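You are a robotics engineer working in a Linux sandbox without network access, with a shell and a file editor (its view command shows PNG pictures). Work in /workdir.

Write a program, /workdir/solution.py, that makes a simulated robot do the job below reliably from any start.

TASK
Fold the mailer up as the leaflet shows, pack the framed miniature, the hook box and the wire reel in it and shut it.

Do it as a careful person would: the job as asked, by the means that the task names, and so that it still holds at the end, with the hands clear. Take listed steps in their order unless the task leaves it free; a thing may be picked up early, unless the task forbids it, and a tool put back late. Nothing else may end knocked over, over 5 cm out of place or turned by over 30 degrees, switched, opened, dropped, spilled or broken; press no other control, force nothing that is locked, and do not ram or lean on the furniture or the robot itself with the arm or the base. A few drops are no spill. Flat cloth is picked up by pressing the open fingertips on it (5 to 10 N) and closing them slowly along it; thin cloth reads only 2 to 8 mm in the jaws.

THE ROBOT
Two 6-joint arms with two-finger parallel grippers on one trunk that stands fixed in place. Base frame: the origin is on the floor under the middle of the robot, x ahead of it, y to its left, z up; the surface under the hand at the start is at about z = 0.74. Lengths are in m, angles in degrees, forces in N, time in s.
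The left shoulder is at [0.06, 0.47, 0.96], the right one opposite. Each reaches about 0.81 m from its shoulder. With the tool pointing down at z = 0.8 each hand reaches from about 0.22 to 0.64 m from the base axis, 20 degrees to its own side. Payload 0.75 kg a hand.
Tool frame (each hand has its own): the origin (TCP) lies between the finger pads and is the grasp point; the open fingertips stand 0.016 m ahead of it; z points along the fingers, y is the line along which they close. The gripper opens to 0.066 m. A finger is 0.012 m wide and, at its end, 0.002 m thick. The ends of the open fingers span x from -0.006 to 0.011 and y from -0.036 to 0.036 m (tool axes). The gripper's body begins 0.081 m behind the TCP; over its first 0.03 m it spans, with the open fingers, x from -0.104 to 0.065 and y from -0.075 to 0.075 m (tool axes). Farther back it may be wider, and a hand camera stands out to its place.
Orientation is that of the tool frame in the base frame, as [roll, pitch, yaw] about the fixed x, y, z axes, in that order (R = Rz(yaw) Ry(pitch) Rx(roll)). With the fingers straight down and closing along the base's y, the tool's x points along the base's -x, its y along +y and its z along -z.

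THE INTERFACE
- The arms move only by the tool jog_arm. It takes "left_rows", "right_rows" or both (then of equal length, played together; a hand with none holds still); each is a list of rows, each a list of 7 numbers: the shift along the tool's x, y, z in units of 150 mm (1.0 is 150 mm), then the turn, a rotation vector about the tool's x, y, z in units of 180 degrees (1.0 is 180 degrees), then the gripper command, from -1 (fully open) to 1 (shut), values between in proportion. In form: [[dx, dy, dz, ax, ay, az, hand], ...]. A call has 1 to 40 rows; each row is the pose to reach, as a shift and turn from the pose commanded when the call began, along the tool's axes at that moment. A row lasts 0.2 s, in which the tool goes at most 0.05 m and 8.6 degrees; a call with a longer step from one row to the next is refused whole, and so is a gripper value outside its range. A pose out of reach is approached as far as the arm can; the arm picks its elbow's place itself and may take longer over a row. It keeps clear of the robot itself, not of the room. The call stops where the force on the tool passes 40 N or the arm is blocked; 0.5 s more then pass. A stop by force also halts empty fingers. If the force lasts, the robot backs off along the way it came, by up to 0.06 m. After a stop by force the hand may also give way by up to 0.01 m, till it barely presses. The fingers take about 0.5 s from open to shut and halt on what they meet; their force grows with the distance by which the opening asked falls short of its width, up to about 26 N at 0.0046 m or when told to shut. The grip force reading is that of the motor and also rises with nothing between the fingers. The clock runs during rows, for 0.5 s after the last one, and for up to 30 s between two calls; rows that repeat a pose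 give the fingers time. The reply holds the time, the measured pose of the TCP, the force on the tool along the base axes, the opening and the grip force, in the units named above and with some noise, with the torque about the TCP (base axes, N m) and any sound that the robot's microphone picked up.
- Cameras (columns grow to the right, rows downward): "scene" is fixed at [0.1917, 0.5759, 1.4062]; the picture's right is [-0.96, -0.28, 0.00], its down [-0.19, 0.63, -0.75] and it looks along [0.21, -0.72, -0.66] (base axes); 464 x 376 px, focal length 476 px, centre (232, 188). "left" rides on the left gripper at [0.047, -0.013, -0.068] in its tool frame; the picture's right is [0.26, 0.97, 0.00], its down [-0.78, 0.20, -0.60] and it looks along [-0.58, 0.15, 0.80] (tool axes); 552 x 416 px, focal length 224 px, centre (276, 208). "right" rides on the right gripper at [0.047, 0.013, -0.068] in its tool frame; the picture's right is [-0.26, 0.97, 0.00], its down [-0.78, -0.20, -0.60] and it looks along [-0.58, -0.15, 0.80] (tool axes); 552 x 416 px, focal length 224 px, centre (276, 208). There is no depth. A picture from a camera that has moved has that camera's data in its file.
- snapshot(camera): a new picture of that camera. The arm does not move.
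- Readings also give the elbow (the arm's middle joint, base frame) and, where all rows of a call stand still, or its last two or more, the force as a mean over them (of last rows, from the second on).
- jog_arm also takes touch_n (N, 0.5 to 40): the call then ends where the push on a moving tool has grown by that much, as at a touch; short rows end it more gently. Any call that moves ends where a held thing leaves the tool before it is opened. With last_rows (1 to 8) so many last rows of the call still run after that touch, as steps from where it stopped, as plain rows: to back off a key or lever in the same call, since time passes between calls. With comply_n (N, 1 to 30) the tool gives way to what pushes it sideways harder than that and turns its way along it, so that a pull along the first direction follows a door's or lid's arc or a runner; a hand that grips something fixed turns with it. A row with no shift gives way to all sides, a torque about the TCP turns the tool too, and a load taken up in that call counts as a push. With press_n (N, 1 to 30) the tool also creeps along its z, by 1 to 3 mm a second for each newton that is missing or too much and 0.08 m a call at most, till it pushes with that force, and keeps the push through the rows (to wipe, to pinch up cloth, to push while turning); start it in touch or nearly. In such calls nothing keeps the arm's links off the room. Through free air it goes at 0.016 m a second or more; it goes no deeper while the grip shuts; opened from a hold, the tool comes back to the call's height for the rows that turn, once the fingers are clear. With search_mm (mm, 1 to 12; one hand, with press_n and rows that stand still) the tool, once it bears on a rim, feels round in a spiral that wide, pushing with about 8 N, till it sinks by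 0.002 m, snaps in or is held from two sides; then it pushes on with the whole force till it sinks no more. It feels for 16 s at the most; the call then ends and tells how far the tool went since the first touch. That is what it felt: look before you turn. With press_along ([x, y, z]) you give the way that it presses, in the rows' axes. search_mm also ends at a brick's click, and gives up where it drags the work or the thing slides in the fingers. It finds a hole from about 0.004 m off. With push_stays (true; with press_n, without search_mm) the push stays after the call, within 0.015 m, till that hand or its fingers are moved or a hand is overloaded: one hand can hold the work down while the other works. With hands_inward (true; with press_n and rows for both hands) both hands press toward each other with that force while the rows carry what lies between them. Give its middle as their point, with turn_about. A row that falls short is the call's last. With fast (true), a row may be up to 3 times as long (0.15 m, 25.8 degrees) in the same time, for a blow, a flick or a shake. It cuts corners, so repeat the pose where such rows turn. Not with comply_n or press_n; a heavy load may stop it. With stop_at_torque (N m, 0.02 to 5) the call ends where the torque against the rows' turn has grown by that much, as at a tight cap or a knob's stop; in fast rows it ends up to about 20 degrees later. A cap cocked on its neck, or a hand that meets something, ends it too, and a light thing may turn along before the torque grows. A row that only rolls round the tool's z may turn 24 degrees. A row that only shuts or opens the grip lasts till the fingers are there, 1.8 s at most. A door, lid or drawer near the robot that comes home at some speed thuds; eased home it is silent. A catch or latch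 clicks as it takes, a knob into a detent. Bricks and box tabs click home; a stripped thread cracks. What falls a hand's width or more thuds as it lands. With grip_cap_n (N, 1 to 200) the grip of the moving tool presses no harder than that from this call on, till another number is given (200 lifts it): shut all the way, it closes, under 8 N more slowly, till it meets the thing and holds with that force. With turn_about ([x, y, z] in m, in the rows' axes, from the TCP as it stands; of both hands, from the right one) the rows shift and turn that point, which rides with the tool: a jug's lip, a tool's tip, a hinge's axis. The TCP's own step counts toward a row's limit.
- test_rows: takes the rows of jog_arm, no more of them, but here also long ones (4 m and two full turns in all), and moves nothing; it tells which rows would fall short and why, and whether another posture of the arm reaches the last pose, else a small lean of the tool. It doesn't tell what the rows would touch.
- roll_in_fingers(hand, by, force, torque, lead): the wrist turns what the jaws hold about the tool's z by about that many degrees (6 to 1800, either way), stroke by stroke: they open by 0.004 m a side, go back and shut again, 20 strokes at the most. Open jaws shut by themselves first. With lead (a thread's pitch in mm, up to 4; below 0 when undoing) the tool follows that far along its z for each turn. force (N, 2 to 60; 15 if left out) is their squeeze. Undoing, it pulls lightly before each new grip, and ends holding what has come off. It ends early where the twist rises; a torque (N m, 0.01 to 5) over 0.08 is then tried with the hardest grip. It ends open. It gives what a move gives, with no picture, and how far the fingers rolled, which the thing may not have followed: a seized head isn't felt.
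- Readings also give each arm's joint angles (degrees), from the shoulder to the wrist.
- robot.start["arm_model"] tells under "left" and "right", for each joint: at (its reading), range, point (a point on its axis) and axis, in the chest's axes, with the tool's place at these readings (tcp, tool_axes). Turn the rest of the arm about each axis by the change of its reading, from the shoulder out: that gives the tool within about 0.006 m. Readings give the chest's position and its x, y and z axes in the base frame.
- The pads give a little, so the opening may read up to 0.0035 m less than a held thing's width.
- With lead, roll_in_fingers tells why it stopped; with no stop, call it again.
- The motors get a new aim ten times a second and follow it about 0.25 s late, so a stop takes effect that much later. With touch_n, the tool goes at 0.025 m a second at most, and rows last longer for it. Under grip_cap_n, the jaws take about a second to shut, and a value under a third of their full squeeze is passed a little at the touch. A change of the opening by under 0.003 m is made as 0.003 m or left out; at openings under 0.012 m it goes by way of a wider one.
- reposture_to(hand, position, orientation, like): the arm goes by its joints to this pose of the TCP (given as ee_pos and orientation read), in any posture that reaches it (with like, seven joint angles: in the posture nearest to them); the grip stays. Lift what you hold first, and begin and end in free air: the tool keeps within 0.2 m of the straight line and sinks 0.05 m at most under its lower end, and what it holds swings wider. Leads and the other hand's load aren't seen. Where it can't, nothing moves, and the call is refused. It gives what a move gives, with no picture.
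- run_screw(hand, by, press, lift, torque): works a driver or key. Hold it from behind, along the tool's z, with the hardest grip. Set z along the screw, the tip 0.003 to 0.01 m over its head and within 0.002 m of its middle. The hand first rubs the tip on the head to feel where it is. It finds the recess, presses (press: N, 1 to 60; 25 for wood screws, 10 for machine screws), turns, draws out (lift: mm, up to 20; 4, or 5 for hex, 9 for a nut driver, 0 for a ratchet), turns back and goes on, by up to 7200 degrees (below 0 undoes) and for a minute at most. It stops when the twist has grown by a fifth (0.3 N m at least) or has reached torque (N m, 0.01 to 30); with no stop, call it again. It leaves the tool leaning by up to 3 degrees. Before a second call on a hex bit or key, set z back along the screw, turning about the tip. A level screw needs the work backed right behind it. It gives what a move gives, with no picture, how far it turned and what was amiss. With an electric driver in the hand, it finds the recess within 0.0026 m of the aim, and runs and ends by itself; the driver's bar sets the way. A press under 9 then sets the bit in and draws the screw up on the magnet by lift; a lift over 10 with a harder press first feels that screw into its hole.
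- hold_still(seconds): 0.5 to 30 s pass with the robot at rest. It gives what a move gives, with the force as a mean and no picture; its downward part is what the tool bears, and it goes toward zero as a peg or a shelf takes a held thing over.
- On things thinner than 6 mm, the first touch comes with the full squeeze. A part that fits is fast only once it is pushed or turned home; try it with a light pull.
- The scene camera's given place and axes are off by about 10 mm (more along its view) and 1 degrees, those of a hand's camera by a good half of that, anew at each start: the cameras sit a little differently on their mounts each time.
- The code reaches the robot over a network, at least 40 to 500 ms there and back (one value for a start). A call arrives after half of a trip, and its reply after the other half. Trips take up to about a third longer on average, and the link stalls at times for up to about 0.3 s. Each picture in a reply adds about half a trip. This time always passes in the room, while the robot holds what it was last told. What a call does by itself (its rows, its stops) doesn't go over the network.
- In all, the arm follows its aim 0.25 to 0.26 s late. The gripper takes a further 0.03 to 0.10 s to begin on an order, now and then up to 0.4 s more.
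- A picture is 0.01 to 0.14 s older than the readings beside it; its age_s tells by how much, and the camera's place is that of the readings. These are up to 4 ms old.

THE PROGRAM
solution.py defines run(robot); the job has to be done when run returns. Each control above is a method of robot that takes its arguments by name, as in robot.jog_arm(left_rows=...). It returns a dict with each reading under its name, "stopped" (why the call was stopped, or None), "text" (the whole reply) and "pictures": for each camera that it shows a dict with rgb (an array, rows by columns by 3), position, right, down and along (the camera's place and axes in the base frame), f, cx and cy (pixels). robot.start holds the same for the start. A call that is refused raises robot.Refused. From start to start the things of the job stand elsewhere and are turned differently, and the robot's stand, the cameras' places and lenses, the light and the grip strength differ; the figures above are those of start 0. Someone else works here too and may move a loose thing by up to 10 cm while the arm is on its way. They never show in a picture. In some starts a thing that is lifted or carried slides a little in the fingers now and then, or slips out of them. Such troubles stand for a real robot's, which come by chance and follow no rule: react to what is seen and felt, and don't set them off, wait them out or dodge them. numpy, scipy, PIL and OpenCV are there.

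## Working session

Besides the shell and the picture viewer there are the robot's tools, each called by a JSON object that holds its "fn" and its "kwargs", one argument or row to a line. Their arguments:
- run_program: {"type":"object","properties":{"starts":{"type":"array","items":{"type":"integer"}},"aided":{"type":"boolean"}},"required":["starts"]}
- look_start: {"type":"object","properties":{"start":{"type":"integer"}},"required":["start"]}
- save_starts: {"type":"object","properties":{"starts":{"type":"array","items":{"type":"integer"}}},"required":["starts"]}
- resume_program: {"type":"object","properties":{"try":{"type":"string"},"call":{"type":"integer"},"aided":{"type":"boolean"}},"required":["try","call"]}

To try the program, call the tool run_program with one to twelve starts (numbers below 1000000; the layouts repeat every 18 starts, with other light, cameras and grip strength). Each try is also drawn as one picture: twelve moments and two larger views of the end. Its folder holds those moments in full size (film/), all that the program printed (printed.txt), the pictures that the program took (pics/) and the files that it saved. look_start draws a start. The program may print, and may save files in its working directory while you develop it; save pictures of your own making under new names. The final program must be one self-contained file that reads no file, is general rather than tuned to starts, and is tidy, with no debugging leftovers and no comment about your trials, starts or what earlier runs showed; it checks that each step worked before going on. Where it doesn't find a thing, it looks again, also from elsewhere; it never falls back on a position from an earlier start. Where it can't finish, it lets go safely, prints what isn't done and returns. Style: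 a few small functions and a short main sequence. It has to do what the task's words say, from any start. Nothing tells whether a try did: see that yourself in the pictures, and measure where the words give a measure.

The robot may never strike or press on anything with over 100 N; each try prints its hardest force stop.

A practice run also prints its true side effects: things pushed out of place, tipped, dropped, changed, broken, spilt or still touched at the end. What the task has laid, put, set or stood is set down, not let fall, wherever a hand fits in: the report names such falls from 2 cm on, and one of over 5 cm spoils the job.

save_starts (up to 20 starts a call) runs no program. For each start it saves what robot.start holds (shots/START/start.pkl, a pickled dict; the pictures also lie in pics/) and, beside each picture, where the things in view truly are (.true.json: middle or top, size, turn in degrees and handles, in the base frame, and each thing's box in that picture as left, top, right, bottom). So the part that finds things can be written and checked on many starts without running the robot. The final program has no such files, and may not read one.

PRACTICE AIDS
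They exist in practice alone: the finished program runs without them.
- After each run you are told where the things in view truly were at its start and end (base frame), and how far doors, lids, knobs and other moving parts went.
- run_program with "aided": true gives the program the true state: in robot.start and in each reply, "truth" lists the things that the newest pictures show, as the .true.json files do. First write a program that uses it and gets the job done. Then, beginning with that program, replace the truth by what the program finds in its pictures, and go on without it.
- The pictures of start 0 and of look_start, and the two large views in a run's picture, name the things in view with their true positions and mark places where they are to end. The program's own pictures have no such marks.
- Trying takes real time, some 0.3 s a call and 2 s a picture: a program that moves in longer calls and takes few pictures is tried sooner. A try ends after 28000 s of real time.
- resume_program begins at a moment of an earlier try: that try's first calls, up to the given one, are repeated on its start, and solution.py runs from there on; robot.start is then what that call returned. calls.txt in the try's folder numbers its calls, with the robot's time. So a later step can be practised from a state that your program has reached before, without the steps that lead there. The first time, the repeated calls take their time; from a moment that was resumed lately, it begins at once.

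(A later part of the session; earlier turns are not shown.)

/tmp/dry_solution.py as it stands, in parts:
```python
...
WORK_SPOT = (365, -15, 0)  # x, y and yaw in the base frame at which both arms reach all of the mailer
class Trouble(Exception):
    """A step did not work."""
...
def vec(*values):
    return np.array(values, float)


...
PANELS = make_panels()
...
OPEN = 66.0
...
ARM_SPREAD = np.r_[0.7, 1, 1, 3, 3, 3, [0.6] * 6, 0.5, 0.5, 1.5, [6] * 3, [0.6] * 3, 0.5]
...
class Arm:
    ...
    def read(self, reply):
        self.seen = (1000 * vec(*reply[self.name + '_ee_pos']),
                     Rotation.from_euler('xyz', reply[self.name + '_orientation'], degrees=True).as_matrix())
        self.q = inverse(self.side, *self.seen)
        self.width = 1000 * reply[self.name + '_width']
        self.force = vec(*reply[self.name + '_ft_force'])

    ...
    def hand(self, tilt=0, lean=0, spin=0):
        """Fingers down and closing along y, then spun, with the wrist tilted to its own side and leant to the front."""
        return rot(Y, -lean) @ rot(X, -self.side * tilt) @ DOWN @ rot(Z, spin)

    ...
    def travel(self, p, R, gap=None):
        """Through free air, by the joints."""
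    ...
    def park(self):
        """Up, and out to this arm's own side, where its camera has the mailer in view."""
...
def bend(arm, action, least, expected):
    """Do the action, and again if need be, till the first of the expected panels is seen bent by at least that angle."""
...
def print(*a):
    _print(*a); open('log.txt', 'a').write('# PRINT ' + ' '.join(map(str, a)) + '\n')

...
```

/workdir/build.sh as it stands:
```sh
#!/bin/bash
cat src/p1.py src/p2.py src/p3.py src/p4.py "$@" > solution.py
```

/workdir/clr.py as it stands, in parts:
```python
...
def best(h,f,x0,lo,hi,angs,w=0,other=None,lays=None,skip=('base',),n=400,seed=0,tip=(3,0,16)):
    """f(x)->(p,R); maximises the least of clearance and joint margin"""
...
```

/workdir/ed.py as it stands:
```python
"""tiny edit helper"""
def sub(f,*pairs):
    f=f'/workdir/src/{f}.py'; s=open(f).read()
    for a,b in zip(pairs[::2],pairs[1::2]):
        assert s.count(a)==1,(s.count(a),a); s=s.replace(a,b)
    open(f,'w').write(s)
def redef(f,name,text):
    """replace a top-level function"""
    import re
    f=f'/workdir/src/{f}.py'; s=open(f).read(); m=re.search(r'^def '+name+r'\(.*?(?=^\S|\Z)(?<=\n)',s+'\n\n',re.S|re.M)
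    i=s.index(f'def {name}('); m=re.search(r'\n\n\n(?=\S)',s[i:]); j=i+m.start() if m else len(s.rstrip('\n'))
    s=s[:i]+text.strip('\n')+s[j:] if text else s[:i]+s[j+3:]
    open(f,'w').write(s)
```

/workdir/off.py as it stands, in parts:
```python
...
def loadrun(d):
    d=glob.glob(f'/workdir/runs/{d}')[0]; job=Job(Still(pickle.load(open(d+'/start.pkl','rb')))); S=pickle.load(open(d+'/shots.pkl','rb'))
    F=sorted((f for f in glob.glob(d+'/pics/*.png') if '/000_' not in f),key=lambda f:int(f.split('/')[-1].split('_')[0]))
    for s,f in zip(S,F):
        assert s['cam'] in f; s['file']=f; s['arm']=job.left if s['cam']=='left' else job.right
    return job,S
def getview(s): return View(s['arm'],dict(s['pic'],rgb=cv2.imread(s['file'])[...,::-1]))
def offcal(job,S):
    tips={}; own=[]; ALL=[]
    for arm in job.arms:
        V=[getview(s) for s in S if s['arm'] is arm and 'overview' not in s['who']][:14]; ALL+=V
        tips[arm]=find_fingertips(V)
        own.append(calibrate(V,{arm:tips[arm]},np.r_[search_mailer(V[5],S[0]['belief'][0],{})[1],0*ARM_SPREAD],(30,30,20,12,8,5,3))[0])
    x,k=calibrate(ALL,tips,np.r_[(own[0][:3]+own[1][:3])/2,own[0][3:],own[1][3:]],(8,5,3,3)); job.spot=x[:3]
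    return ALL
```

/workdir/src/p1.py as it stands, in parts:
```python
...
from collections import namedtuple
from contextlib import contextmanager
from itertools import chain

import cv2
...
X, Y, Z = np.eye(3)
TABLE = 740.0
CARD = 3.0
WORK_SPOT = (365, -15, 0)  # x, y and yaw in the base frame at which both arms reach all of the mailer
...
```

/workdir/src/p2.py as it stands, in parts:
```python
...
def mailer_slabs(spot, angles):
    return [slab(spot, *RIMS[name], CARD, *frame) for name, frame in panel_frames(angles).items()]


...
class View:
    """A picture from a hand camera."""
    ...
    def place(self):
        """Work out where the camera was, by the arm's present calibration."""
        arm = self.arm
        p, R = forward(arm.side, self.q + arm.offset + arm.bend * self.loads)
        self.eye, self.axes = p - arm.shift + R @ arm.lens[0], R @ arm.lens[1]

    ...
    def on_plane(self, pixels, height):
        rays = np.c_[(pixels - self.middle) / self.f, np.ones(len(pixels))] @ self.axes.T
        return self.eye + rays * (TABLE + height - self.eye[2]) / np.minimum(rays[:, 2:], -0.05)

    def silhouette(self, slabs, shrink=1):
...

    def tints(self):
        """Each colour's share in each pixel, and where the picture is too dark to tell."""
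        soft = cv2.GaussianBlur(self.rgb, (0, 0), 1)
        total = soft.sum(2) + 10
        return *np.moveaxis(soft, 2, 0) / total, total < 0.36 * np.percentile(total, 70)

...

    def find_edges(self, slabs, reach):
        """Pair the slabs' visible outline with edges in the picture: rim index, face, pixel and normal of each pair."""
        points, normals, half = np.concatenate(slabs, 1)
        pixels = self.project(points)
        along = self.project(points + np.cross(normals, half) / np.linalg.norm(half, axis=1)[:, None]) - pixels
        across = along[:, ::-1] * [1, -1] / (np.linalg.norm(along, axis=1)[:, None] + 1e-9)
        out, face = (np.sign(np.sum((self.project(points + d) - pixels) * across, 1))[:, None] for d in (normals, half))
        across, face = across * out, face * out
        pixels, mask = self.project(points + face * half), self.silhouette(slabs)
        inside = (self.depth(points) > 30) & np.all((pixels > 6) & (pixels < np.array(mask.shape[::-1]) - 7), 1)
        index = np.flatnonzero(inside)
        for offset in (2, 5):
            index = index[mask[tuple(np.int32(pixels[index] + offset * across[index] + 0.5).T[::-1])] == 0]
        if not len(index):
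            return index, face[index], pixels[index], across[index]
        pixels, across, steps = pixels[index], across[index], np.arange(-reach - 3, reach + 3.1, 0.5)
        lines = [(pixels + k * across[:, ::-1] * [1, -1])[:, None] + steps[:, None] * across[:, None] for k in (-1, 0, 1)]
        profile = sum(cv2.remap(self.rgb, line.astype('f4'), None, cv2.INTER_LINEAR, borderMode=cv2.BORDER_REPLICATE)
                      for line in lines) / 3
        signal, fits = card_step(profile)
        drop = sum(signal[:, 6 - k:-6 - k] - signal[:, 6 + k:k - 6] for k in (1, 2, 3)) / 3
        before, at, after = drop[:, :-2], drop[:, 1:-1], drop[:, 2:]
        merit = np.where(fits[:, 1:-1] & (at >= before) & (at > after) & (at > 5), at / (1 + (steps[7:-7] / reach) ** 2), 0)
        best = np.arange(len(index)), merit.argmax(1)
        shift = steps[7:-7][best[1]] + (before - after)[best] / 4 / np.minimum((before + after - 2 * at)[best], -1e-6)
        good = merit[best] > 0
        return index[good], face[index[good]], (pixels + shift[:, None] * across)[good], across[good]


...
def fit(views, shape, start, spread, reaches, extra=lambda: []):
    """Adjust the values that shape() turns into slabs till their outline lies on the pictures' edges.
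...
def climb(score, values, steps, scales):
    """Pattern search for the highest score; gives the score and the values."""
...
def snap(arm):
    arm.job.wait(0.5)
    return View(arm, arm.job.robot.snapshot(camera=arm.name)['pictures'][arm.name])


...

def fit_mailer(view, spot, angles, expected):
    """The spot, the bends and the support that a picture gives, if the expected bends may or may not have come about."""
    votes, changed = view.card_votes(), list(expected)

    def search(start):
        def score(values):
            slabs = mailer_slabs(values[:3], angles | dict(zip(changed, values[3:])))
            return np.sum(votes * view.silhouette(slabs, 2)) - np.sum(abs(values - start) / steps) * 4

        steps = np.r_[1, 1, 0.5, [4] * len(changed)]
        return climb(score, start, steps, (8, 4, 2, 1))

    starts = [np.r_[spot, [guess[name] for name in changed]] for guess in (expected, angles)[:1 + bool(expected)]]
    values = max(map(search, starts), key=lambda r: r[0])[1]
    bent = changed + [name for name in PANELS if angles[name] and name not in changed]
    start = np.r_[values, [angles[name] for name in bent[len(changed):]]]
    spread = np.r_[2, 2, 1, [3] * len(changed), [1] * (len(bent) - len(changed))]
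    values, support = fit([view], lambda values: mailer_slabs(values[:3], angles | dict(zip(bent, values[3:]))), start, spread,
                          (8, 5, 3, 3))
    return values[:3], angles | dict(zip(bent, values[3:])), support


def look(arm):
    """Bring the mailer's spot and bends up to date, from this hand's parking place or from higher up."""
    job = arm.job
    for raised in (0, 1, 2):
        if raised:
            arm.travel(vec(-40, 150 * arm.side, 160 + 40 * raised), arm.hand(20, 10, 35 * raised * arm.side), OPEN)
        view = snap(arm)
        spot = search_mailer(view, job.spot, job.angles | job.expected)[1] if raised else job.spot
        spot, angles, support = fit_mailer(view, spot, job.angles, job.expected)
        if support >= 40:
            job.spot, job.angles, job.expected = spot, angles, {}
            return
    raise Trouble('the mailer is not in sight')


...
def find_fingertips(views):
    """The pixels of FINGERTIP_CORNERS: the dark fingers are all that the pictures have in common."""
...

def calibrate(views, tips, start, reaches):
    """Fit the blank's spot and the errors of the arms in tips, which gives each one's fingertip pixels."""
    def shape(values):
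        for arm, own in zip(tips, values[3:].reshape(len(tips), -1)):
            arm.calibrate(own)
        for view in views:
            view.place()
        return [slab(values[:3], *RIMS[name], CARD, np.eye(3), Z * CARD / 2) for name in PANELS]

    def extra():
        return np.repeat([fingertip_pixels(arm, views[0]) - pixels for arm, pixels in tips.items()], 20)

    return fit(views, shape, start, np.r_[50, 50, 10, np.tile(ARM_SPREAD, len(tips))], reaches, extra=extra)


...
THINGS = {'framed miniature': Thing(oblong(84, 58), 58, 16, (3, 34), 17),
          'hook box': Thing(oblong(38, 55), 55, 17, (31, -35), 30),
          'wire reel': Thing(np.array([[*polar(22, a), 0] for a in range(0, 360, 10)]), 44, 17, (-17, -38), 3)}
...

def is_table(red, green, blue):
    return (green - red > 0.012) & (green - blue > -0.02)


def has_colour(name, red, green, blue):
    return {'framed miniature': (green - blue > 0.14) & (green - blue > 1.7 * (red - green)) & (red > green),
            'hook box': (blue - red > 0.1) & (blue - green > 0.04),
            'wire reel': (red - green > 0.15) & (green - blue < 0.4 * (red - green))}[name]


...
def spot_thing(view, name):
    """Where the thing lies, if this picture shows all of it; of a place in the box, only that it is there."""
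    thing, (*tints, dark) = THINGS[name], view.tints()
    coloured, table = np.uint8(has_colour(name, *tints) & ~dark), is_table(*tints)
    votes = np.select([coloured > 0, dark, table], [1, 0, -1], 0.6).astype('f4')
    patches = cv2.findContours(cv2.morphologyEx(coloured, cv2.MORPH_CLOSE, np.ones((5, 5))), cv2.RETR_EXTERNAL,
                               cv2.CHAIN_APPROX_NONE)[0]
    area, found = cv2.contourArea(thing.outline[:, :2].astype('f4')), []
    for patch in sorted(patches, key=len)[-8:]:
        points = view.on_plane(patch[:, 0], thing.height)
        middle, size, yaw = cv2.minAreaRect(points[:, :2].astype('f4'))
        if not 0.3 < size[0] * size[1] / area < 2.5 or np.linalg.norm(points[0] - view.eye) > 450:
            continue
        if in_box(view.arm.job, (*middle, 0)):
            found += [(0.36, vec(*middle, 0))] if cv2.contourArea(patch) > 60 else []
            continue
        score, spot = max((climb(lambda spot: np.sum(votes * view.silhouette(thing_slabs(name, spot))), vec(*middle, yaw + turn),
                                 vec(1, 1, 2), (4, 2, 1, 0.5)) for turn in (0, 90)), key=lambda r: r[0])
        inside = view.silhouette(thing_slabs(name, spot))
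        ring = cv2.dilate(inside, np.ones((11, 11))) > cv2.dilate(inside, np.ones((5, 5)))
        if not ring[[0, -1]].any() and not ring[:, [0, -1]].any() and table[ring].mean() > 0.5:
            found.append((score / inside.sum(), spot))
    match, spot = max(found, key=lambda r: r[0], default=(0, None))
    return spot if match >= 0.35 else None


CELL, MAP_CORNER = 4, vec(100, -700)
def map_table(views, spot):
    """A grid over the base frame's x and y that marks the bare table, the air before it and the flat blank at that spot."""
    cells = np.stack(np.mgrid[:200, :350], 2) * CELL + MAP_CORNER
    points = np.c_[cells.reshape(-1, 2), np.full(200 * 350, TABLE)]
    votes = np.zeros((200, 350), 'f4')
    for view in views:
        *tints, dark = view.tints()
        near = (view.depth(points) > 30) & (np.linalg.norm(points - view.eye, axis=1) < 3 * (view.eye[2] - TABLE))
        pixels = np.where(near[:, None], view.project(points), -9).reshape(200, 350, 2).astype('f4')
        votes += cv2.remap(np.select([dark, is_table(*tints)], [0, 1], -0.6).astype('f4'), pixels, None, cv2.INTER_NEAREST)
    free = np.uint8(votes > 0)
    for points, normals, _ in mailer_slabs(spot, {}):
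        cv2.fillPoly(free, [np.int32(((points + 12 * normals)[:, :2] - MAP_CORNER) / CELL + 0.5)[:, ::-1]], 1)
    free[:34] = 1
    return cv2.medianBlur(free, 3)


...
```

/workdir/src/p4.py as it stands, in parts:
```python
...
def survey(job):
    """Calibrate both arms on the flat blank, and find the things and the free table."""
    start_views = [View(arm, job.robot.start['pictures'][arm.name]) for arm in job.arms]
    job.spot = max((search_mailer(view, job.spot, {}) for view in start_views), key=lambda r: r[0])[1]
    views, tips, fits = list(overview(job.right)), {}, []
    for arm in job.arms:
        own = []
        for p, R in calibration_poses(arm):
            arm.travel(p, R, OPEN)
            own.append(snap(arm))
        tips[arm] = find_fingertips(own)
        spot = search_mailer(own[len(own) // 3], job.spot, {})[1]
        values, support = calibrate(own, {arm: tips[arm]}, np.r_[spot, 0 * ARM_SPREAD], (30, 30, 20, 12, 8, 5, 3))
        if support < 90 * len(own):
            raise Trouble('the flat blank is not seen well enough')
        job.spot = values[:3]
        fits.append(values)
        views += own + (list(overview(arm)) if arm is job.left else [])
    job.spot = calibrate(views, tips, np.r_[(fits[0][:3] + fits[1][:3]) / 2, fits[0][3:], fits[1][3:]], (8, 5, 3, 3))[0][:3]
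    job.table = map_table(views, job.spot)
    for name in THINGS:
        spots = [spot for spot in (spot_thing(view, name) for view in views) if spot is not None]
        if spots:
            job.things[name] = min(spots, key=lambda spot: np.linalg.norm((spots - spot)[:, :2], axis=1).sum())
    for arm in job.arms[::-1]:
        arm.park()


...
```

View /workdir/v/a.png

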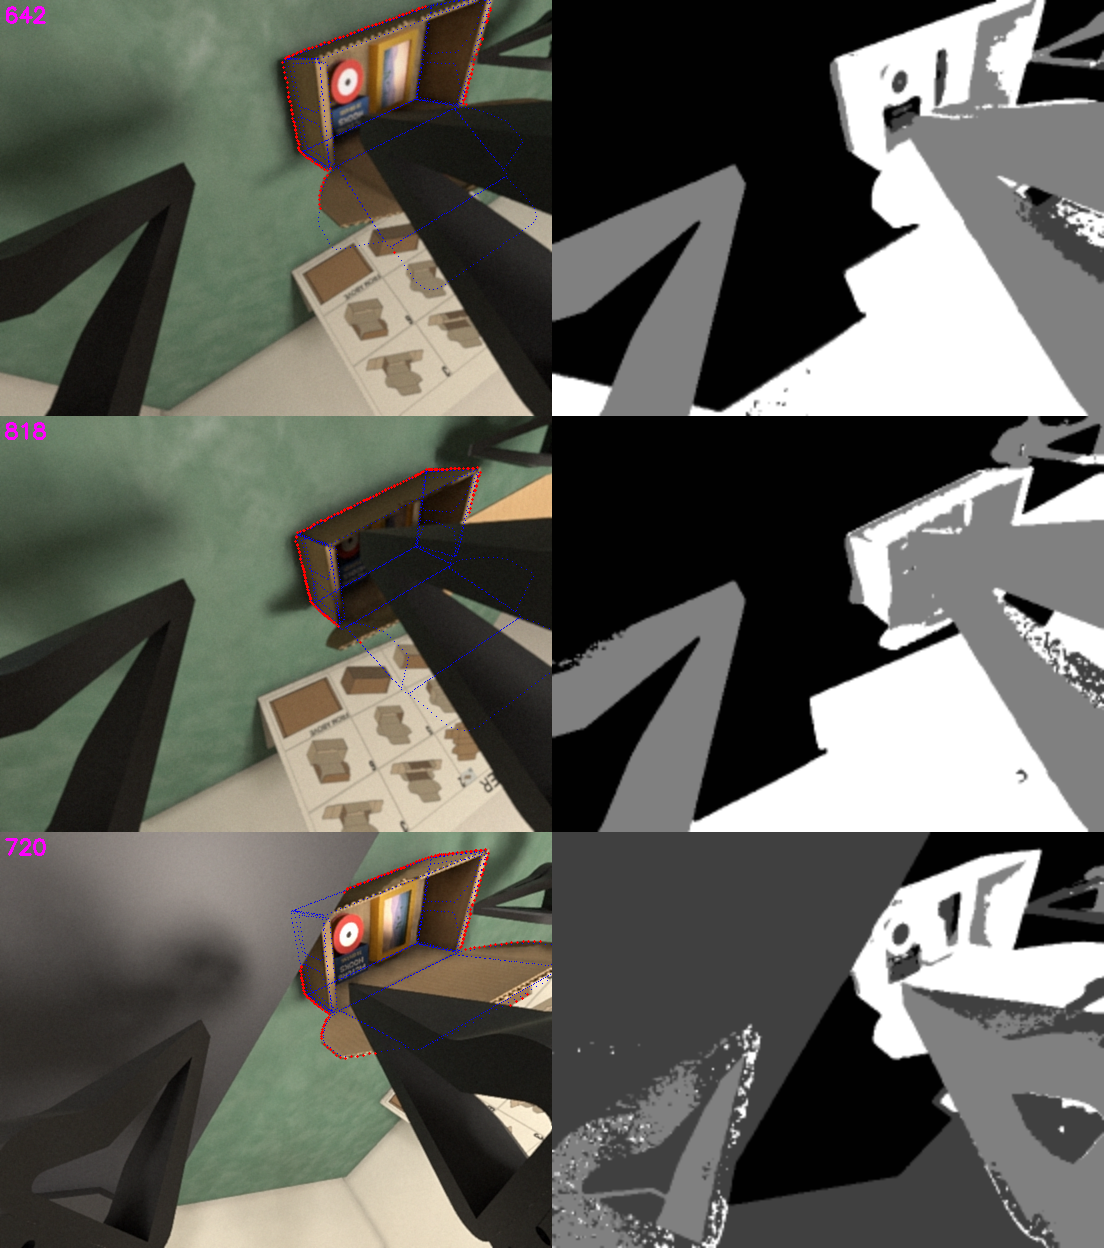

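```bash
cd /workdir && cp -r src src_058 && python3 - <<'E'
from ed import *
s=open('src/p2.py').read()
a=s.index("    def tints(self):"); b=s.index("    def find_edges(")
s=s[:a]+'''    @cached_property
    def colours(self):
        """For each kind of surface, the pixels that may show it."""
        soft = cv2.GaussianBlur(self.rgb, (0, 0), 1)
        total = soft.sum(2) + 10
        red, green, blue = np.moveaxis(soft, 2, 0) / total
        ruddy, yellow, dark = red - green, green - blue, total < 0.36 * np.percentile(total, 70)
        kinds = {'table': (ruddy < -0.025) & (yellow > 0.025) & (yellow < 0.13),
                 'card': 2 * ruddy + yellow > 0.15,
                 'framed miniature': (ruddy > -0.025) & (ruddy < 0.5 * yellow) & (yellow > 0.14) | (total > 560) & (ruddy < 0.025),
                 'hook box': (ruddy + yellow < -0.1) & (yellow < -0.04),
                 'wire reel': (ruddy > 0.15) & (yellow < 0.4 * ruddy)}
        return {kind: pixels & ~dark for kind, pixels in kinds.items()} | {'dark': dark}

    @cached_property
    def card_votes(self):
        """At half size: above zero on card, below on what lies behind it, zero on the fingers and on the brown floor."""
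        votes = np.select([self.colours[kind] for kind in ('dark', 'card', 'table')], [0, 1, -1], -0.5).astype('f4')
        votes = cv2.resize(votes, None, fx=0.5, fy=0.5, interpolation=cv2.INTER_AREA)
        pixels = 2 * np.argwhere(votes > 0)[:, ::-1]
        votes[votes > 0] *= self.on_plane(pixels, 0)[:, 0] > TABLE_FRONT
        return votes

'''+s[b:]
open('src/p2.py','w').write(s)
redef('p2','search_mailer','''
def cover(views, spot, angles):
    """How well the mailer's silhouette covers the card in these pictures."""
    slabs = mailer_slabs(spot, angles)
    return sum(np.sum(view.card_votes * view.silhouette(slabs, 2)) for view in views)


def search_mailer(views, spot, angles):
    """Roughly where the mailer is, even if far from that spot."""
    return max((climb(lambda spot: cover(views, spot, angles), spot + turn * Z, vec(4, 4, 1.5), (8, 4, 2, 1))
                for turn in (0, -30, 30)), key=lambda r: r[0])[1]
''')
redef('p2','fit_mailer','''
def fit_mailer(views, spot, angles, expected):
    """The spot, the bends and the support that pictures give, if the expected bends may or may not have come about."""
    changed = list(expected)

    def search(start):
        def score(values):
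            return cover(views, values[:3], angles | dict(zip(changed, values[3:]))) - np.sum(abs(values - start) / steps) * 4

        steps = np.r_[1, 1, 0.5, [4] * len(changed)]
        return climb(score, start, steps, (8, 4, 2, 1))

    starts = [np.r_[spot, [guess[name] for name in changed]] for guess in (expected, angles)[:1 + bool(expected)]]
    values = max(map(search, starts), key=lambda r: r[0])[1]
    bent = changed + [name for name in PANELS if angles[name] and name not in changed]
    start = np.r_[values, [angles[name] for name in bent[len(changed):]]]
    spread = np.r_[2, 2, 1, [3] * len(changed), [1] * (len(bent) - len(changed))]
    values, support = fit(views, lambda values: mailer_slabs(values[:3], angles | dict(zip(bent, values[3:]))), start, spread,
                          (8, 5, 3, 3))
    return values[:3], angles | dict(zip(bent, values[3:])), support


def more_views(arm):
    """Ever more pictures of the mailer, from this hand's parking place on; the lid is seen well only from the side."""
    views = [snap(arm)]
    if 'lid' not in arm.job.expected:
        yield views
    for x, y, z, tilt, spin in ((0, 230, 175, 15, 90), (-40, 150, 210, 20, 35)):
        arm.travel(vec(x, y * arm.side, z), arm.hand(tilt, 10, spin * arm.side), OPEN)
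        views.append(snap(arm))
        arm.park()
        yield views
''')
redef('p2','look','''
def look(arm):
    """Bring the mailer's spot and bends up to date; if they don't fit, search widely, and doubt every bend."""
    job = arm.job
    for views in more_views(arm):
        for wide in False, True:
            spot = search_mailer(views, job.spot, job.angles | job.expected) if wide else job.spot
            doubted = {name: angle for name, angle in job.angles.items() if angle and wide and len(views) > 1}
            spot, angles, support = fit_mailer(views, spot, job.angles, doubted | job.expected)
            if support >= 45 + 60 * len(views):
                job.spot, job.angles, job.expected = spot, angles, {}
                return
    raise Trouble('the mailer is not in sight')
''')
redef('p2','is_table',''); redef('p2','has_colour','')
sub('p2','''    thing, (*tints, dark) = THINGS[name], view.tints()
    coloured, table = np.uint8(has_colour(name, *tints) & ~dark), is_table(*tints)
    votes = np.select([coloured > 0, dark, table], [1, 0, -1], 0.6).astype('f4')
    patches = cv2.findContours(cv2.morphologyEx(coloured, cv2.MORPH_CLOSE, np.ones((5, 5))), cv2.RETR_EXTERNAL,
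                               cv2.CHAIN_APPROX_NONE)[0]
''','''    thing, colours = THINGS[name], view.colours
    votes = np.select([colours[kind] for kind in (name, 'dark', 'table')], [1, 0, -1], 0.6).astype('f4')
    patches = cv2.findContours(cv2.morphologyEx(np.uint8(colours[name]), cv2.MORPH_CLOSE, np.ones((5, 5))), cv2.RETR_EXTERNAL,
                               cv2.CHAIN_APPROX_NONE)[0]
''',"table[ring].mean()","colours['table'][ring].mean()",
"        *tints, dark = view.tints()\n","",
"        votes += cv2.remap(np.select([dark, is_table(*tints)], [0, 1], -0.6).astype('f4'), pixels, None, cv2.INTER_NEAREST)",
"        bare = np.select([view.colours['dark'], view.colours['table']], [0, 1], -0.6).astype('f4')\n        votes += cv2.remap(bare, pixels, None, cv2.INTER_NEAREST)",
"    free[:34] = 1\n","    free[:(TABLE_FRONT + 20 - int(MAP_CORNER[0])) // CELL] = 1\n",
'''def calibrate(views, tips, start, reaches):''','''def align(arm, views, spot):
    """A rough start for calibrate: the blank's spot and the wrist's offsets by which its silhouettes fit best."""
    def errors(wrist):
        return np.r_[0, 0, 0, wrist, 0 * ARM_SPREAD[6:]]

    def score(values):
        arm.calibrate(errors(values[3:]))
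        for view in views:
            view.place()
        return cover(views, values[:3], {})

    values = climb(score, np.r_[spot, 0, 0, 0], vec(4, 4, 1.5, 0.7, 0.7, 0.7), (6, 3, 1.5, 0.7))[1]
    return np.r_[values[:3], errors(values[3:])]


def calibrate(views, tips, start, reaches):''')
sub('p1',"from contextlib import contextmanager\n","from contextlib import contextmanager\nfrom functools import cached_property\n","TABLE = 740.0\n","TABLE, TABLE_FRONT = 740.0, 260\n")
sub('p4',"    job.spot = max((search_mailer(view, job.spot, {}) for view in start_views), key=lambda r: r[0])[1]\n","    job.spot = search_mailer(start_views, job.spot, {})\n",
"        spot = search_mailer(own[len(own) // 3], job.spot, {})[1]\n        values, support = calibrate(own, {arm: tips[arm]}, np.r_[spot, 0 * ARM_SPREAD], (30, 30, 20, 12, 8, 5, 3))\n",
"        values, support = calibrate(own, {arm: tips[arm]}, align(arm, own[::2], job.spot), (20, 12, 8, 5, 3))\n")
E
cat > v/sv.py <<'E'
exec(open('/workdir/off.py').read())
for run in sys.argv[1:]:
    job,S=loadrun(run); S=[s for s in S if 'survey' in s['who'] or 'overview' in s['who']]
    C=[s for s in S if 'overview' not in s['who']]; true=S[0]['spots']['mailer'][:3]
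    spot=search_mailer([View(arm, job.robot.start['pictures'][arm.name]) for arm in job.arms],vec(*WORK_SPOT),{}); o=[run[-3:],'start',spot-true]
    for k in (0,14):
        t=time.time(); arm=C[k]['arm']; V=[getview(s) for s in C[k:k+14]]; tips={arm:find_fingertips(V)}
        a=align(arm,V[::2],spot)
        x,sup=calibrate(V,tips,a,(20,12,8,5,3)); spot=x[:3]
        o+=['|',a[:3]-true,a[6:9],x[:3]-true,x[6:9],int(sup/14),int(time.time()-t)]
    print(*o)
E
(python3 v/sv.py 058_start{0,2,4,9} 055_start6 057_start5 & python3 v/sv.py 058_start{14,15,16,17} 057_start{7,12}; wait)
```

```text
rt0 start [  6.  -16.    2.5] | [ 6.  -1.2  2.5] [1.5 1.  0.6] [-1.7  1.5 -0.3] [1.  2.2 3.7] 173 1 | [-7.3 13.5 -0.3] [4.7 0.5 1. ] [-10.2  10.2   0.9] [3.7 1.2 0.6] 177 1
rt2 start [ -7. -14.   2.] | [-1. 10.  2.] [ 2.7  2.1 -5.8] [-0.2  5.6  0.5] [ 3.1  2.2 -2.9] 165 1 | [-2.6 -5.6  0.4] [0.1 0.5 2. ] [-3.   0.6  0. ] [0.8 1.  2.5] 167 1
rt4 start [ 8. 17.  1.] | [10.8 -9.  -3.4] [ 0.1 -2.5  7.2] [-2.7 -4.5  0. ] [-1.2 -0.3  4. ] 155 1 | [6.5 7.5 0. ] [-2.1  1.  -1. ] [ 0.8 -8.4 -0.9] [-3.9  2.5  1.1] 151 1
rt9 start [ 2. 21.  0.] | [-6.8 -3.  -1.2] [-2.1 -0.6  1.6] [-7.  -5.9 -0.7] [-1.9  0.1  0.7] 164 1 | [ 5.  -5.5 -0.7] [-2.6  2.1  6.3] [-2.9 -6.9 -0.5] [-2.5  2.6  5.1] 166 1
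rt6 start [2. 6. 1.] | [ 5.2  6.  -0.1] [0.5 0.  2.6] [ 0.2 -0.5 -0.9] [ 0.2 -0.1  4.1] 175 1 | [9.4 2.3 4.6] [ 0.5  0.  -2.6] [-3.   3.   0.4] [1.4 0.9 1.8] 163 2
rt5 start [16. -6.  1.] | [ 4.  -8.8  1. ] [-1.  0.  1.] [ 0.1 -1.8  0.3] [-0.4  0.   1.9] 159 1 | [ 2.9 15.8  0.3] [ 2.6  0.  -3.6] [-3.9  1.8  0.9] [ 0.6  0.7 -3.1] 171 1
t14 start [-7. 18.  3.] | [11.  12.4 -1.5] [ 1.1 -0.5  1.5] [9.4 1.6 0.3] [ 1.2 -1.9 -0.6] 193 1 | [-8.2  1.6  1.4] [0.5 2.1 2.1] [-11.4   3.1   1.1] [1.  2.8 2.2] 155 1
t15 start [ -6. -12.  -3.] | [-18.   -0.4   0.5] [-1.7  3.6 -0.6] [-9.6 -3.  -0.3] [-0.5  3.5  1.4] 171 2 | [-9.6 -3.  -0.3] [0.5 0.  2.6] [-3.2  0.8  0.3] [ 0.2 -0.3  2. ] 155 1
t16 start [ 6. 18. -1.] | [-0.4 -8.8 -1. ] [-2.1 -3.1 -0.6] [ 1.1 -5.6 -0.8] [-2.5 -3.   0.6] 159 1 | [-1.7 -2.8  0.3] [ 0.5  0.5 -3.1] [-1.7 -0.5  0.1] [ 0.6  2.  -1.6] 146 1
t17 start [-7. -5. -1.] | [-7.   7.   1.2] [ 0.5  0.  -8.4] [-3.7 -4.1 -1.5] [-1.3 -0.5 -2.9] 161 1 | [-3.7 -6.9 -1.5] [0.6 0.  0.5] [ 4.8  0.9 -0.3] [ 0.3 -0.5 -1.2] 147 1
rt7 start [ -4. -23.  -1.] | [ 4.4  9.8 -1. ] [2.5 0.  1.5] [4.2 3.7 0.1] [1.5 0.1 0.2] 147 1 | [-5.   6.5  0.1] [ 4.2 -0.5 -0.5] [-8.6  6.9  1.4] [ 3.6 -1.1 -2.9] 167 1
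t12 start [-23. -17.   2.] | [10.2 19.   3.2] [ 5.2  1.  -2.1] [8.4 9.8 0.5] [4.6 0.2 1.9] 169 1 | [-1.2 -5.  -0.6] [-2.5  2.1  1. ] [ 2.4 -6.7 -0.9] [-2.4  1.6  0.4] 163 1
```

```bash
cd /workdir && ls && wc -l src/*.py && cat build.sh && cat src/p1*.py
```

```text
an1.py
an2.py
an3.py
an4.py
an5.py
an6.py
an7.py
build.sh
cal.pkl
cal.py
calib0.py
calib1.py
calib2.py
calib3.py
chk.py
clr.py
clr2.py
dry.py
e1.py
e10.py
e11.py
e12.py
e13.py
e14.py
e15.py
e16.py
e17.py
e18.py
e19.py
e2.py
e20.py
e21.py
e3.py
e4.py
e5.py
e6.py
e7.py
e8.py
e9.py
ed.py
fake.py
feas.py
kin.py
lg.sh
lib0.py
lib1.py
lib2.py
lk.py
mk.sh
model.py
mont.py
off.py
ops.py
pics
plot.py
res.sh
runs
shots
solution.py
src
src_058
st.py
start0
t1.py
t2.py
t3.py
t4.py
t5.py
t6.py
t7.py
t8.py
t9.py
th.py
tips.py
v
vis.py
x1.py
  118 src/dev.py
  354 src/p1.py
  400 src/p2.py
  366 src/p3.py
  375 src/p4.py
   45 src/stub.py
 1658 total
#!/bin/bash
cat src/p1.py src/p2.py src/p3.py src/p4.py "$@" > solution.py
"""Fold a roll-end mailer, pack three things in it and shut it.

Unless said otherwise, lengths are in mm and angles in degrees, in the mailer's frame: the origin lies on
the table under the middle of its base, x points toward the lid, y to the left and z up.
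"""
from collections import namedtuple
from contextlib import contextmanager
from functools import cached_property
from itertools import chain

import cv2
import numpy as np
from scipy.spatial.transform import Rotation

X, Y, Z = np.eye(3)
TABLE, TABLE_FRONT = 740.0, 260
CARD = 3.0
WORK_SPOT = (365, -15, 0)  # x, y and yaw in the base frame at which both arms reach all of the mailer


class Trouble(Exception):
    """A step did not work."""


# ---------------------------------------------------------------- geometry

def vec(*values):
    return np.array(values, float)


def unit(v):
    return np.asarray(v, float) / np.linalg.norm(v)


def rot(axis, angle):
    return cv2.Rodrigues(unit(axis) * np.radians(angle))[0]


def polar(radius, angle):
    return radius * vec(np.cos(np.radians(angle)), np.sin(np.radians(angle)))


def placed(spot):
    """Axes and origin, in the base frame, of a frame that lies on the table at (x, y, yaw)."""
    return rot(Z, spot[2]), vec(spot[0], spot[1], TABLE)


# ---------------------------------------------------------------- the blank

Panel = namedtuple('Panel', 'parent pivot axis outline')
SIDE_NAME = {1: 'left', -1: 'right'}
BASE_X, EAR_Y, WALL_Y, LID_Y = 54.0, 100.0, 99.7, 92.0
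LID_HINGE, LID_LENGTH, WALL_HEIGHT = vec(54, 0, 65.1), 104.4, 66.0


def make_panels():
    """Each panel of the flat blank with its parent, its hinge and its outline (anticlockwise)."""
    def both(half):
        return half + [(x, -y) for x, y in half[::-1]]

    ear = [(56, 100), (56, 144), (60, 148), (100, 148), (113, 124), (114.5, 100)]
    wing = [(118, 92), (122, 105), (130, 117), (145, 132), (165, 146), (196, 146), (214, 92)]
    table = {'base': (None, (0, 0), (0, 1), both([(-54, 103.2), (54, 103.2)])),
             'front': ('base', (-54, 0), (0, 1), both([(-116.5, 100), (-54, 100)])),
             'back': ('base', (54, 0), (0, -1), both([(54, 100), (117.6, 100)])),
             'lid': ('back', (117.6, 0), (0, -1), both([(117.6, 92), (222, 92)])),
             'tuck': ('lid', (222, 0), (0, -1), both([(222, 89), (261, 89), (270, 86.6), (276.6, 80), (279, 71)]))}
    for s, side in SIDE_NAME.items():
        for name, parent, y, points in (
                ('outer wall', 'base', 103.2, [(-54.5, 103.2), (-54.5, 166.3), (54.5, 166.3), (54.5, 103.2)]),
                ('wall top', side + ' outer wall', 166.3, [(-51, 166.3), (-51, 173.2), (51, 173.2), (51, 166.3)]),
                ('inner wall', side + ' wall top', 173.2, [(-51, 173.2), (-48, 234), (48, 234), (51, 173.2)]),
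                ('front ear', 'front', 100, [(-x, y) for x, y in ear]),
                ('back ear', 'back', 100, ear),
                ('wing', 'lid', 92, wing)):
            table[f'{side} {name}'] = (parent, (0, s * y), (s, 0), [(x, s * y) for x, y in points])
    panels = {}
    for name, (parent, pivot, axis, points) in table.items():
        q = np.array(points, 'f4')
        q = q if cv2.contourArea(q, True) > 0 else q[::-1]
        panels[name] = Panel(parent, vec(*pivot, 0), vec(*axis, 0), np.c_[q, np.zeros(len(q))])
    return panels


PANELS = make_panels()


def panel_frames(angles):
    """For each panel, the turn and shift that take it from the flat blank to its place."""
    frames = {None: (np.eye(3), Z * CARD / 2)}
    for name, panel in PANELS.items():
        turn, (R, t) = rot(panel.axis, angles.get(name, 0.0)), frames[panel.parent]
        frames[name] = R @ turn, t + R @ (panel.pivot - turn @ panel.pivot)
    del frames[None]
    return frames


# ---------------------------------------------------------------- the arms

UPPER, FORE, HAND, KINK = 305.9, 300.0, 199.7, np.radians(11.31)
TIP = vec(3, 0, 16)
OPEN = 66.0
DOWN = np.diag([-1.0, 1, -1])
GIVE = np.radians([0.6, 0.2, 0.27, 0.9, 0.55, 1.0]) / 1000
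# How much is unknown: joint offsets, bend for each N m, shoulder shift, camera shift and turn, edge blur.
ARM_SPREAD = np.r_[0.7, 1, 1, 3, 3, 3, [0.6] * 6, 0.5, 0.5, 1.5, [6] * 3, [0.6] * 3, 0.5]
Way = namedtuple('Way', 'p R gap force', defaults=(None, None, (0, 0, 0)))


def about_y(a):
    return np.array([[np.cos(a), 0, np.sin(a)], [0, 1, 0], [-np.sin(a), 0, np.cos(a)]])


def about_z(a):
    return np.array([[np.cos(a), -np.sin(a), 0], [np.sin(a), np.cos(a), 0], [0, 0, 1]])


def links(q):
    """Points (from the shoulder) and axes of the six joints, and the tool's axes, at joint angles in radians."""
    waist = about_z(q[0])
    fore = waist @ about_y(q[1] + q[2])
    rolled = fore @ about_z(q[3])
    tool = rolled @ about_y(q[4]) @ about_z(q[5])
    elbow = UPPER * (waist @ about_y(q[1] + KINK))[:, 2]
    wrist = elbow + FORE * fore[:, 2]
    points = np.array([0 * Z, 0 * Z, elbow, wrist, wrist, wrist])
    return points, np.array([Z, waist[:, 1], waist[:, 1], fore[:, 2], rolled[:, 1], tool[:, 2]]), tool


def forward(side, q):
    points, _, tool = links(q)
    return vec(60, 470 * side, 960) + points[3] + HAND * tool[:, 2], tool


def inverse(side, p, R):
    w = p - HAND * R[:, 2] - vec(60, 470 * side, 960)
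    d = min(np.linalg.norm(w), UPPER + FORE - 0.001)
    waist, slope = np.arctan2(w[1], w[0]), np.arctan2(np.hypot(w[0], w[1]), w[2])
    upper = slope - np.arccos((UPPER ** 2 + d * d - FORE ** 2) / (2 * UPPER * d)) - KINK
    fore = slope + np.arccos((FORE ** 2 + d * d - UPPER ** 2) / (2 * FORE * d))
    M = (about_z(waist) @ about_y(fore)).T @ R
    return vec(waist, upper, fore - upper, np.arctan2(M[1, 2], M[0, 2]), np.arccos(np.clip(M[2, 2], -1, 1)),
               np.arctan2(M[2, 1], -M[2, 0]))


def loads(q):
    """Torque of the arm's weight on each joint, in N m."""
    points, axes, tool = links(q)
    elbow, wrist = points[2:4]
    mass = vec(0.79, 0.73, 0.115, 0.6)
    middles = np.array([0.68 * elbow, elbow + 190 * axes[3], wrist + 47 * axes[5], wrist + tool @ vec(-20, 0, 105)])
    moments = np.array([mass[k:] @ (middles[k:] - point) for k, point in zip((0, 0, 1, 2, 2, 3), points)])
    return 0.00981 * (moments[:, 0] * axes[:, 1] - moments[:, 1] * axes[:, 0])


def joint_room(q):
    """How far the joints are from their limits and from a straight wrist."""
    q = np.degrees(q)
    return min(70 - q[1], q[2] - 10, 126 - q[4], q[4] - 3, 175 - abs(q[3]), 175 - abs(q[5]))


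def fractions(n, ease):
    """Shares of a way in n steps; easing out keeps the soft joints from swinging past its end."""
    return np.r_[1:n, n - vec(0.45, 0.15, 0) if ease else n] / n


def camera_pose(picture):
    axes = np.c_[picture['right'], picture['down'], picture['along']]
    return 1000 * vec(*picture['position']), Rotation.from_matrix(axes).as_matrix()


class Arm:
    """Moves the point between the fingertips, allowing for the joints' offsets, sag, friction and give."""

    def __init__(self, job, side):
        self.job, self.side, self.name = job, side, SIDE_NAME[side]
        self.read(job.robot.start)
        (p, R), (eye, axes) = self.seen, camera_pose(job.robot.start['pictures'][self.name])
        self.mount = R.T @ (eye - p), R.T @ axes
        self.calibrate(0 * ARM_SPREAD)
        self.rebase()
        self.goal, self.gap, self.push = self.q, OPEN, np.zeros(3)

    def calibrate(self, values):
        offset, bend, self.shift, lens_shift, lens_turn, self.blur = np.split(values, [6, 12, 15, 18, 21])
        self.offset, self.bend = np.radians([offset, bend])
        self.lens = self.mount[0] + lens_shift, cv2.Rodrigues(np.radians(lens_turn))[0] @ self.mount[1]

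    def read(self, reply):
        self.seen = (1000 * vec(*reply[self.name + '_ee_pos']),
                     Rotation.from_euler('xyz', reply[self.name + '_orientation'], degrees=True).as_matrix())
        self.q = inverse(self.side, *self.seen)
        self.width = 1000 * reply[self.name + '_width']
        self.force = vec(*reply[self.name + '_ft_force'])

    def rebase(self):
        """Take it that the arm is told to stay where it is."""
        self.aim, self.way = self.q, np.zeros(6)
        self.told = self.order(self.q)

    def order(self, q):
        """The pose to ask for so that the joints come to rest at q."""
        torque = loads(q)
        sag = vec(0, 0.2, -0.25, 0, -0.05, 0) + torque * [0, 0.129, 0.245, 0.7, 0.45, 0]
        friction = vec(0.28, 0.11, 0.3, 0.15, 0.17, 0.27) + abs(torque) * [0, 0.09, 0.065, 0, 0, 0]
        return forward(self.side, q + np.radians(self.way * friction - sag))

    def pose(self, q=None):
        """Where the fingertips are at these joint readings."""
        q = self.q if q is None else q
        p, R = forward(self.side, q + self.offset + self.bend * loads(q))
        return self.in_frame(p + R @ TIP - self.shift, R)

    def joints(self, p, R, force=(0, 0, 0)):
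        """Joint readings at which the fingertips are at p and push with that force."""
        axes, origin = placed(self.job.spot)
        q = inverse(self.side, axes @ (p - R @ TIP) + origin + self.shift, axes @ R)
        points, joint_axes, tool = links(q)
        levers = np.cross(joint_axes, points[3] + tool @ (TIP + HAND * Z) - points)
        return q - self.offset - self.bend * loads(q) + GIVE * (levers @ axes @ force)

    def hand(self, tilt=0, lean=0, spin=0):
        """Fingers down and closing along y, then spun, with the wrist tilted to its own side and leant to the front."""
        return rot(Y, -lean) @ rot(X, -self.side * tilt) @ DOWN @ rot(Z, spin)

    def lean_to_reach(self, p, tilt, least=0, spin=0):
        """The least lean with which the arm reaches p with ease."""
        leans = range(least, 31, 2)
        return next((k for k in leans if self.joints(p, self.hand(tilt, k, spin))[1] < np.radians(63)), leans[-1])

    def go(self, *ways, step=25):
        """Straight lines through the waypoints; a waypoint keeps the last turn and gap unless it gives new ones."""
        last, rows = Way(*self.pose(self.goal), self.gap, self.push), []
        for count, way in enumerate((Way(*way) for way in ways), 1):
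            way = Way(vec(*way.p), last.R if way.R is None else way.R, last.gap if way.gap is None else way.gap,
                      vec(*way.force))
            turn = cv2.Rodrigues(last.R.T @ way.R)[0].ravel()
            n = int(max((np.linalg.norm(way.p - last.p) + 40 * np.linalg.norm(turn)) / step,
                        np.linalg.norm(way.force - last.force) / 3, np.degrees(np.linalg.norm(turn)) / 6) - 0.001) + 1
            for t in fractions(n, count == len(ways) and np.linalg.norm(way.p - last.p) > 9 * n):
                rows.append((self.joints(last.p + t * (way.p - last.p), last.R @ cv2.Rodrigues(t * turn)[0],
                                         last.force + t * (way.force - last.force)), way.gap))
            last = way
        self.goal, self.gap, self.push = self.joints(last.p, last.R), last.gap, last.force
        self.play(rows)

    def travel(self, p, R, gap=None):
        """Through free air, by the joints."""
        start, self.goal = self.aim, self.joints(vec(*p), R)
        self.gap, self.push = self.gap if gap is None else gap, np.zeros(3)
        path = [forward(self.side, start + (self.goal - start) * t) for t in np.linspace(0, 1, 11)]
        worst = max(max(np.linalg.norm(b[0] - a[0]) / 28, np.linalg.norm(b[1] - a[1]) / 0.15) for a, b in zip(path, path[1:]))
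        n = int(10 * worst) + 1
        self.play([(start + (self.goal - start) * t, self.gap) for t in fractions(n, True)])

    def jaws(self, gap):
        self.gap = gap
        self.play([(self.aim, gap)])

    def play(self, rows):
        """Send rows of joint angles and gaps; carry on where the robot only stops because card gave way in the jaws."""
        while rows:
            before, (p0, R0), coded = (self.aim, self.told), self.told, []
            for q, gap in rows[:40]:
                self.way = np.clip(self.way + (q - self.aim) / np.radians(0.04), -1, 1)
                self.aim, self.told = q, self.order(q)
                turn = cv2.Rodrigues(R0.T @ self.told[1])[0].ravel()
                coded.append(np.r_[R0.T @ (self.told[0] - p0) / 150, turn / np.pi, 1 - 2 * gap / OPEN].round(7).tolist())
            try:
                reply = self.job.call('jog_arm', **{self.name + '_rows': coded})
            except self.job.robot.Refused as refusal:
                self.aim, self.told = before
                self.goal = self.aim
                raise Trouble(f'the {self.name} arm refused a move: {refusal}')
            stop = reply['stopped']
            if stop:
                self.job.recover(self)
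                if 'left the tool' not in stop:
                    self.goal, self.push = self.q, np.zeros(3)
                    raise Trouble(f'the {self.name} arm was stopped: {stop}')
                rows = rows[int(stop.split('row ')[1].split()[0]) - 1:]
            elif 'out of reach' in reply['text']:
                self.settle()
                raise Trouble(f'the {self.name} arm does not reach')
            else:
                rows = rows[40:]

    def settle(self):
        """In free air: make sure of the pose that the robot holds as commanded."""
        self.rebase()
        self.goal, self.push = self.q, np.zeros(3)
        try:
            self.job.call('reposture_to', hand=self.name, position=(self.told[0] / 1000).tolist(),
                          orientation=Rotation.from_matrix(self.told[1]).as_euler('xyz', degrees=True).tolist())
        except self.job.robot.Refused:
            pass

    def in_frame(self, p, R=np.eye(3)):
        """A pose of the base frame in the mailer's frame."""
        axes, origin = placed(self.job.spot)
        return axes.T @ (p - origin), axes.T @ R

    def lag(self):
        return self.pose()[0] - self.pose(self.goal)[0]

    def draw_back(self, distance=80, gap=None):
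        """Let go and back off along the fingers."""
        p, R = self.pose(self.goal)
        self.go((p, R))
        if gap is not None:
            self.jaws(gap)
        self.go((p - distance * R[:, 2], R), step=15)

    def park(self):
        """Up, and out to this arm's own side, where its camera has the mailer in view."""
        p, R = self.pose(self.goal)
        self.go((p, R), (vec(p[0], p[1], max(p[2], 130)), R))
        home = vec(-55, 200 * self.side, 175)
        self.travel(home, self.hand(24, self.lean_to_reach(home, 24, 4)), OPEN)
        if np.linalg.norm(self.lag()) > 3:
            self.settle()


class Job:
    """The robot, and what is known of the mailer."""

    def __init__(self, robot):
        self.robot, self.heard, self.table, self.things = robot, '', None, {}
        self.spot, self.angles, self.expected = vec(*WORK_SPOT), dict.fromkeys(PANELS, 0.0), {}
        self.arms = self.left, self.right = Arm(self, 1), Arm(self, -1)
        for arm in self.arms:
            arm.settle()

    def call(self, control, **arguments):
        reply = getattr(self.robot, control)(**arguments)
        for arm in self.arms:
            arm.read(reply)
        self.heard += ' '.join(line for line in reply['text'].splitlines() if 'heard' in line)
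        return reply

    def wait(self, seconds):
        self.call('hold_still', seconds=seconds)

    def other(self, arm):
        return self.left if arm is self.right else self.right

    def recover(self, stopped):
        """A stop takes the push off both arms: give it back to the one that holds the work."""
        for arm in self.arms:
            arm.rebase()
        holder = self.other(stopped)
        if holder.push.any():
            force, holder.push = holder.push, np.zeros(3)
            holder.go((*holder.pose(holder.goal), None, force))
```

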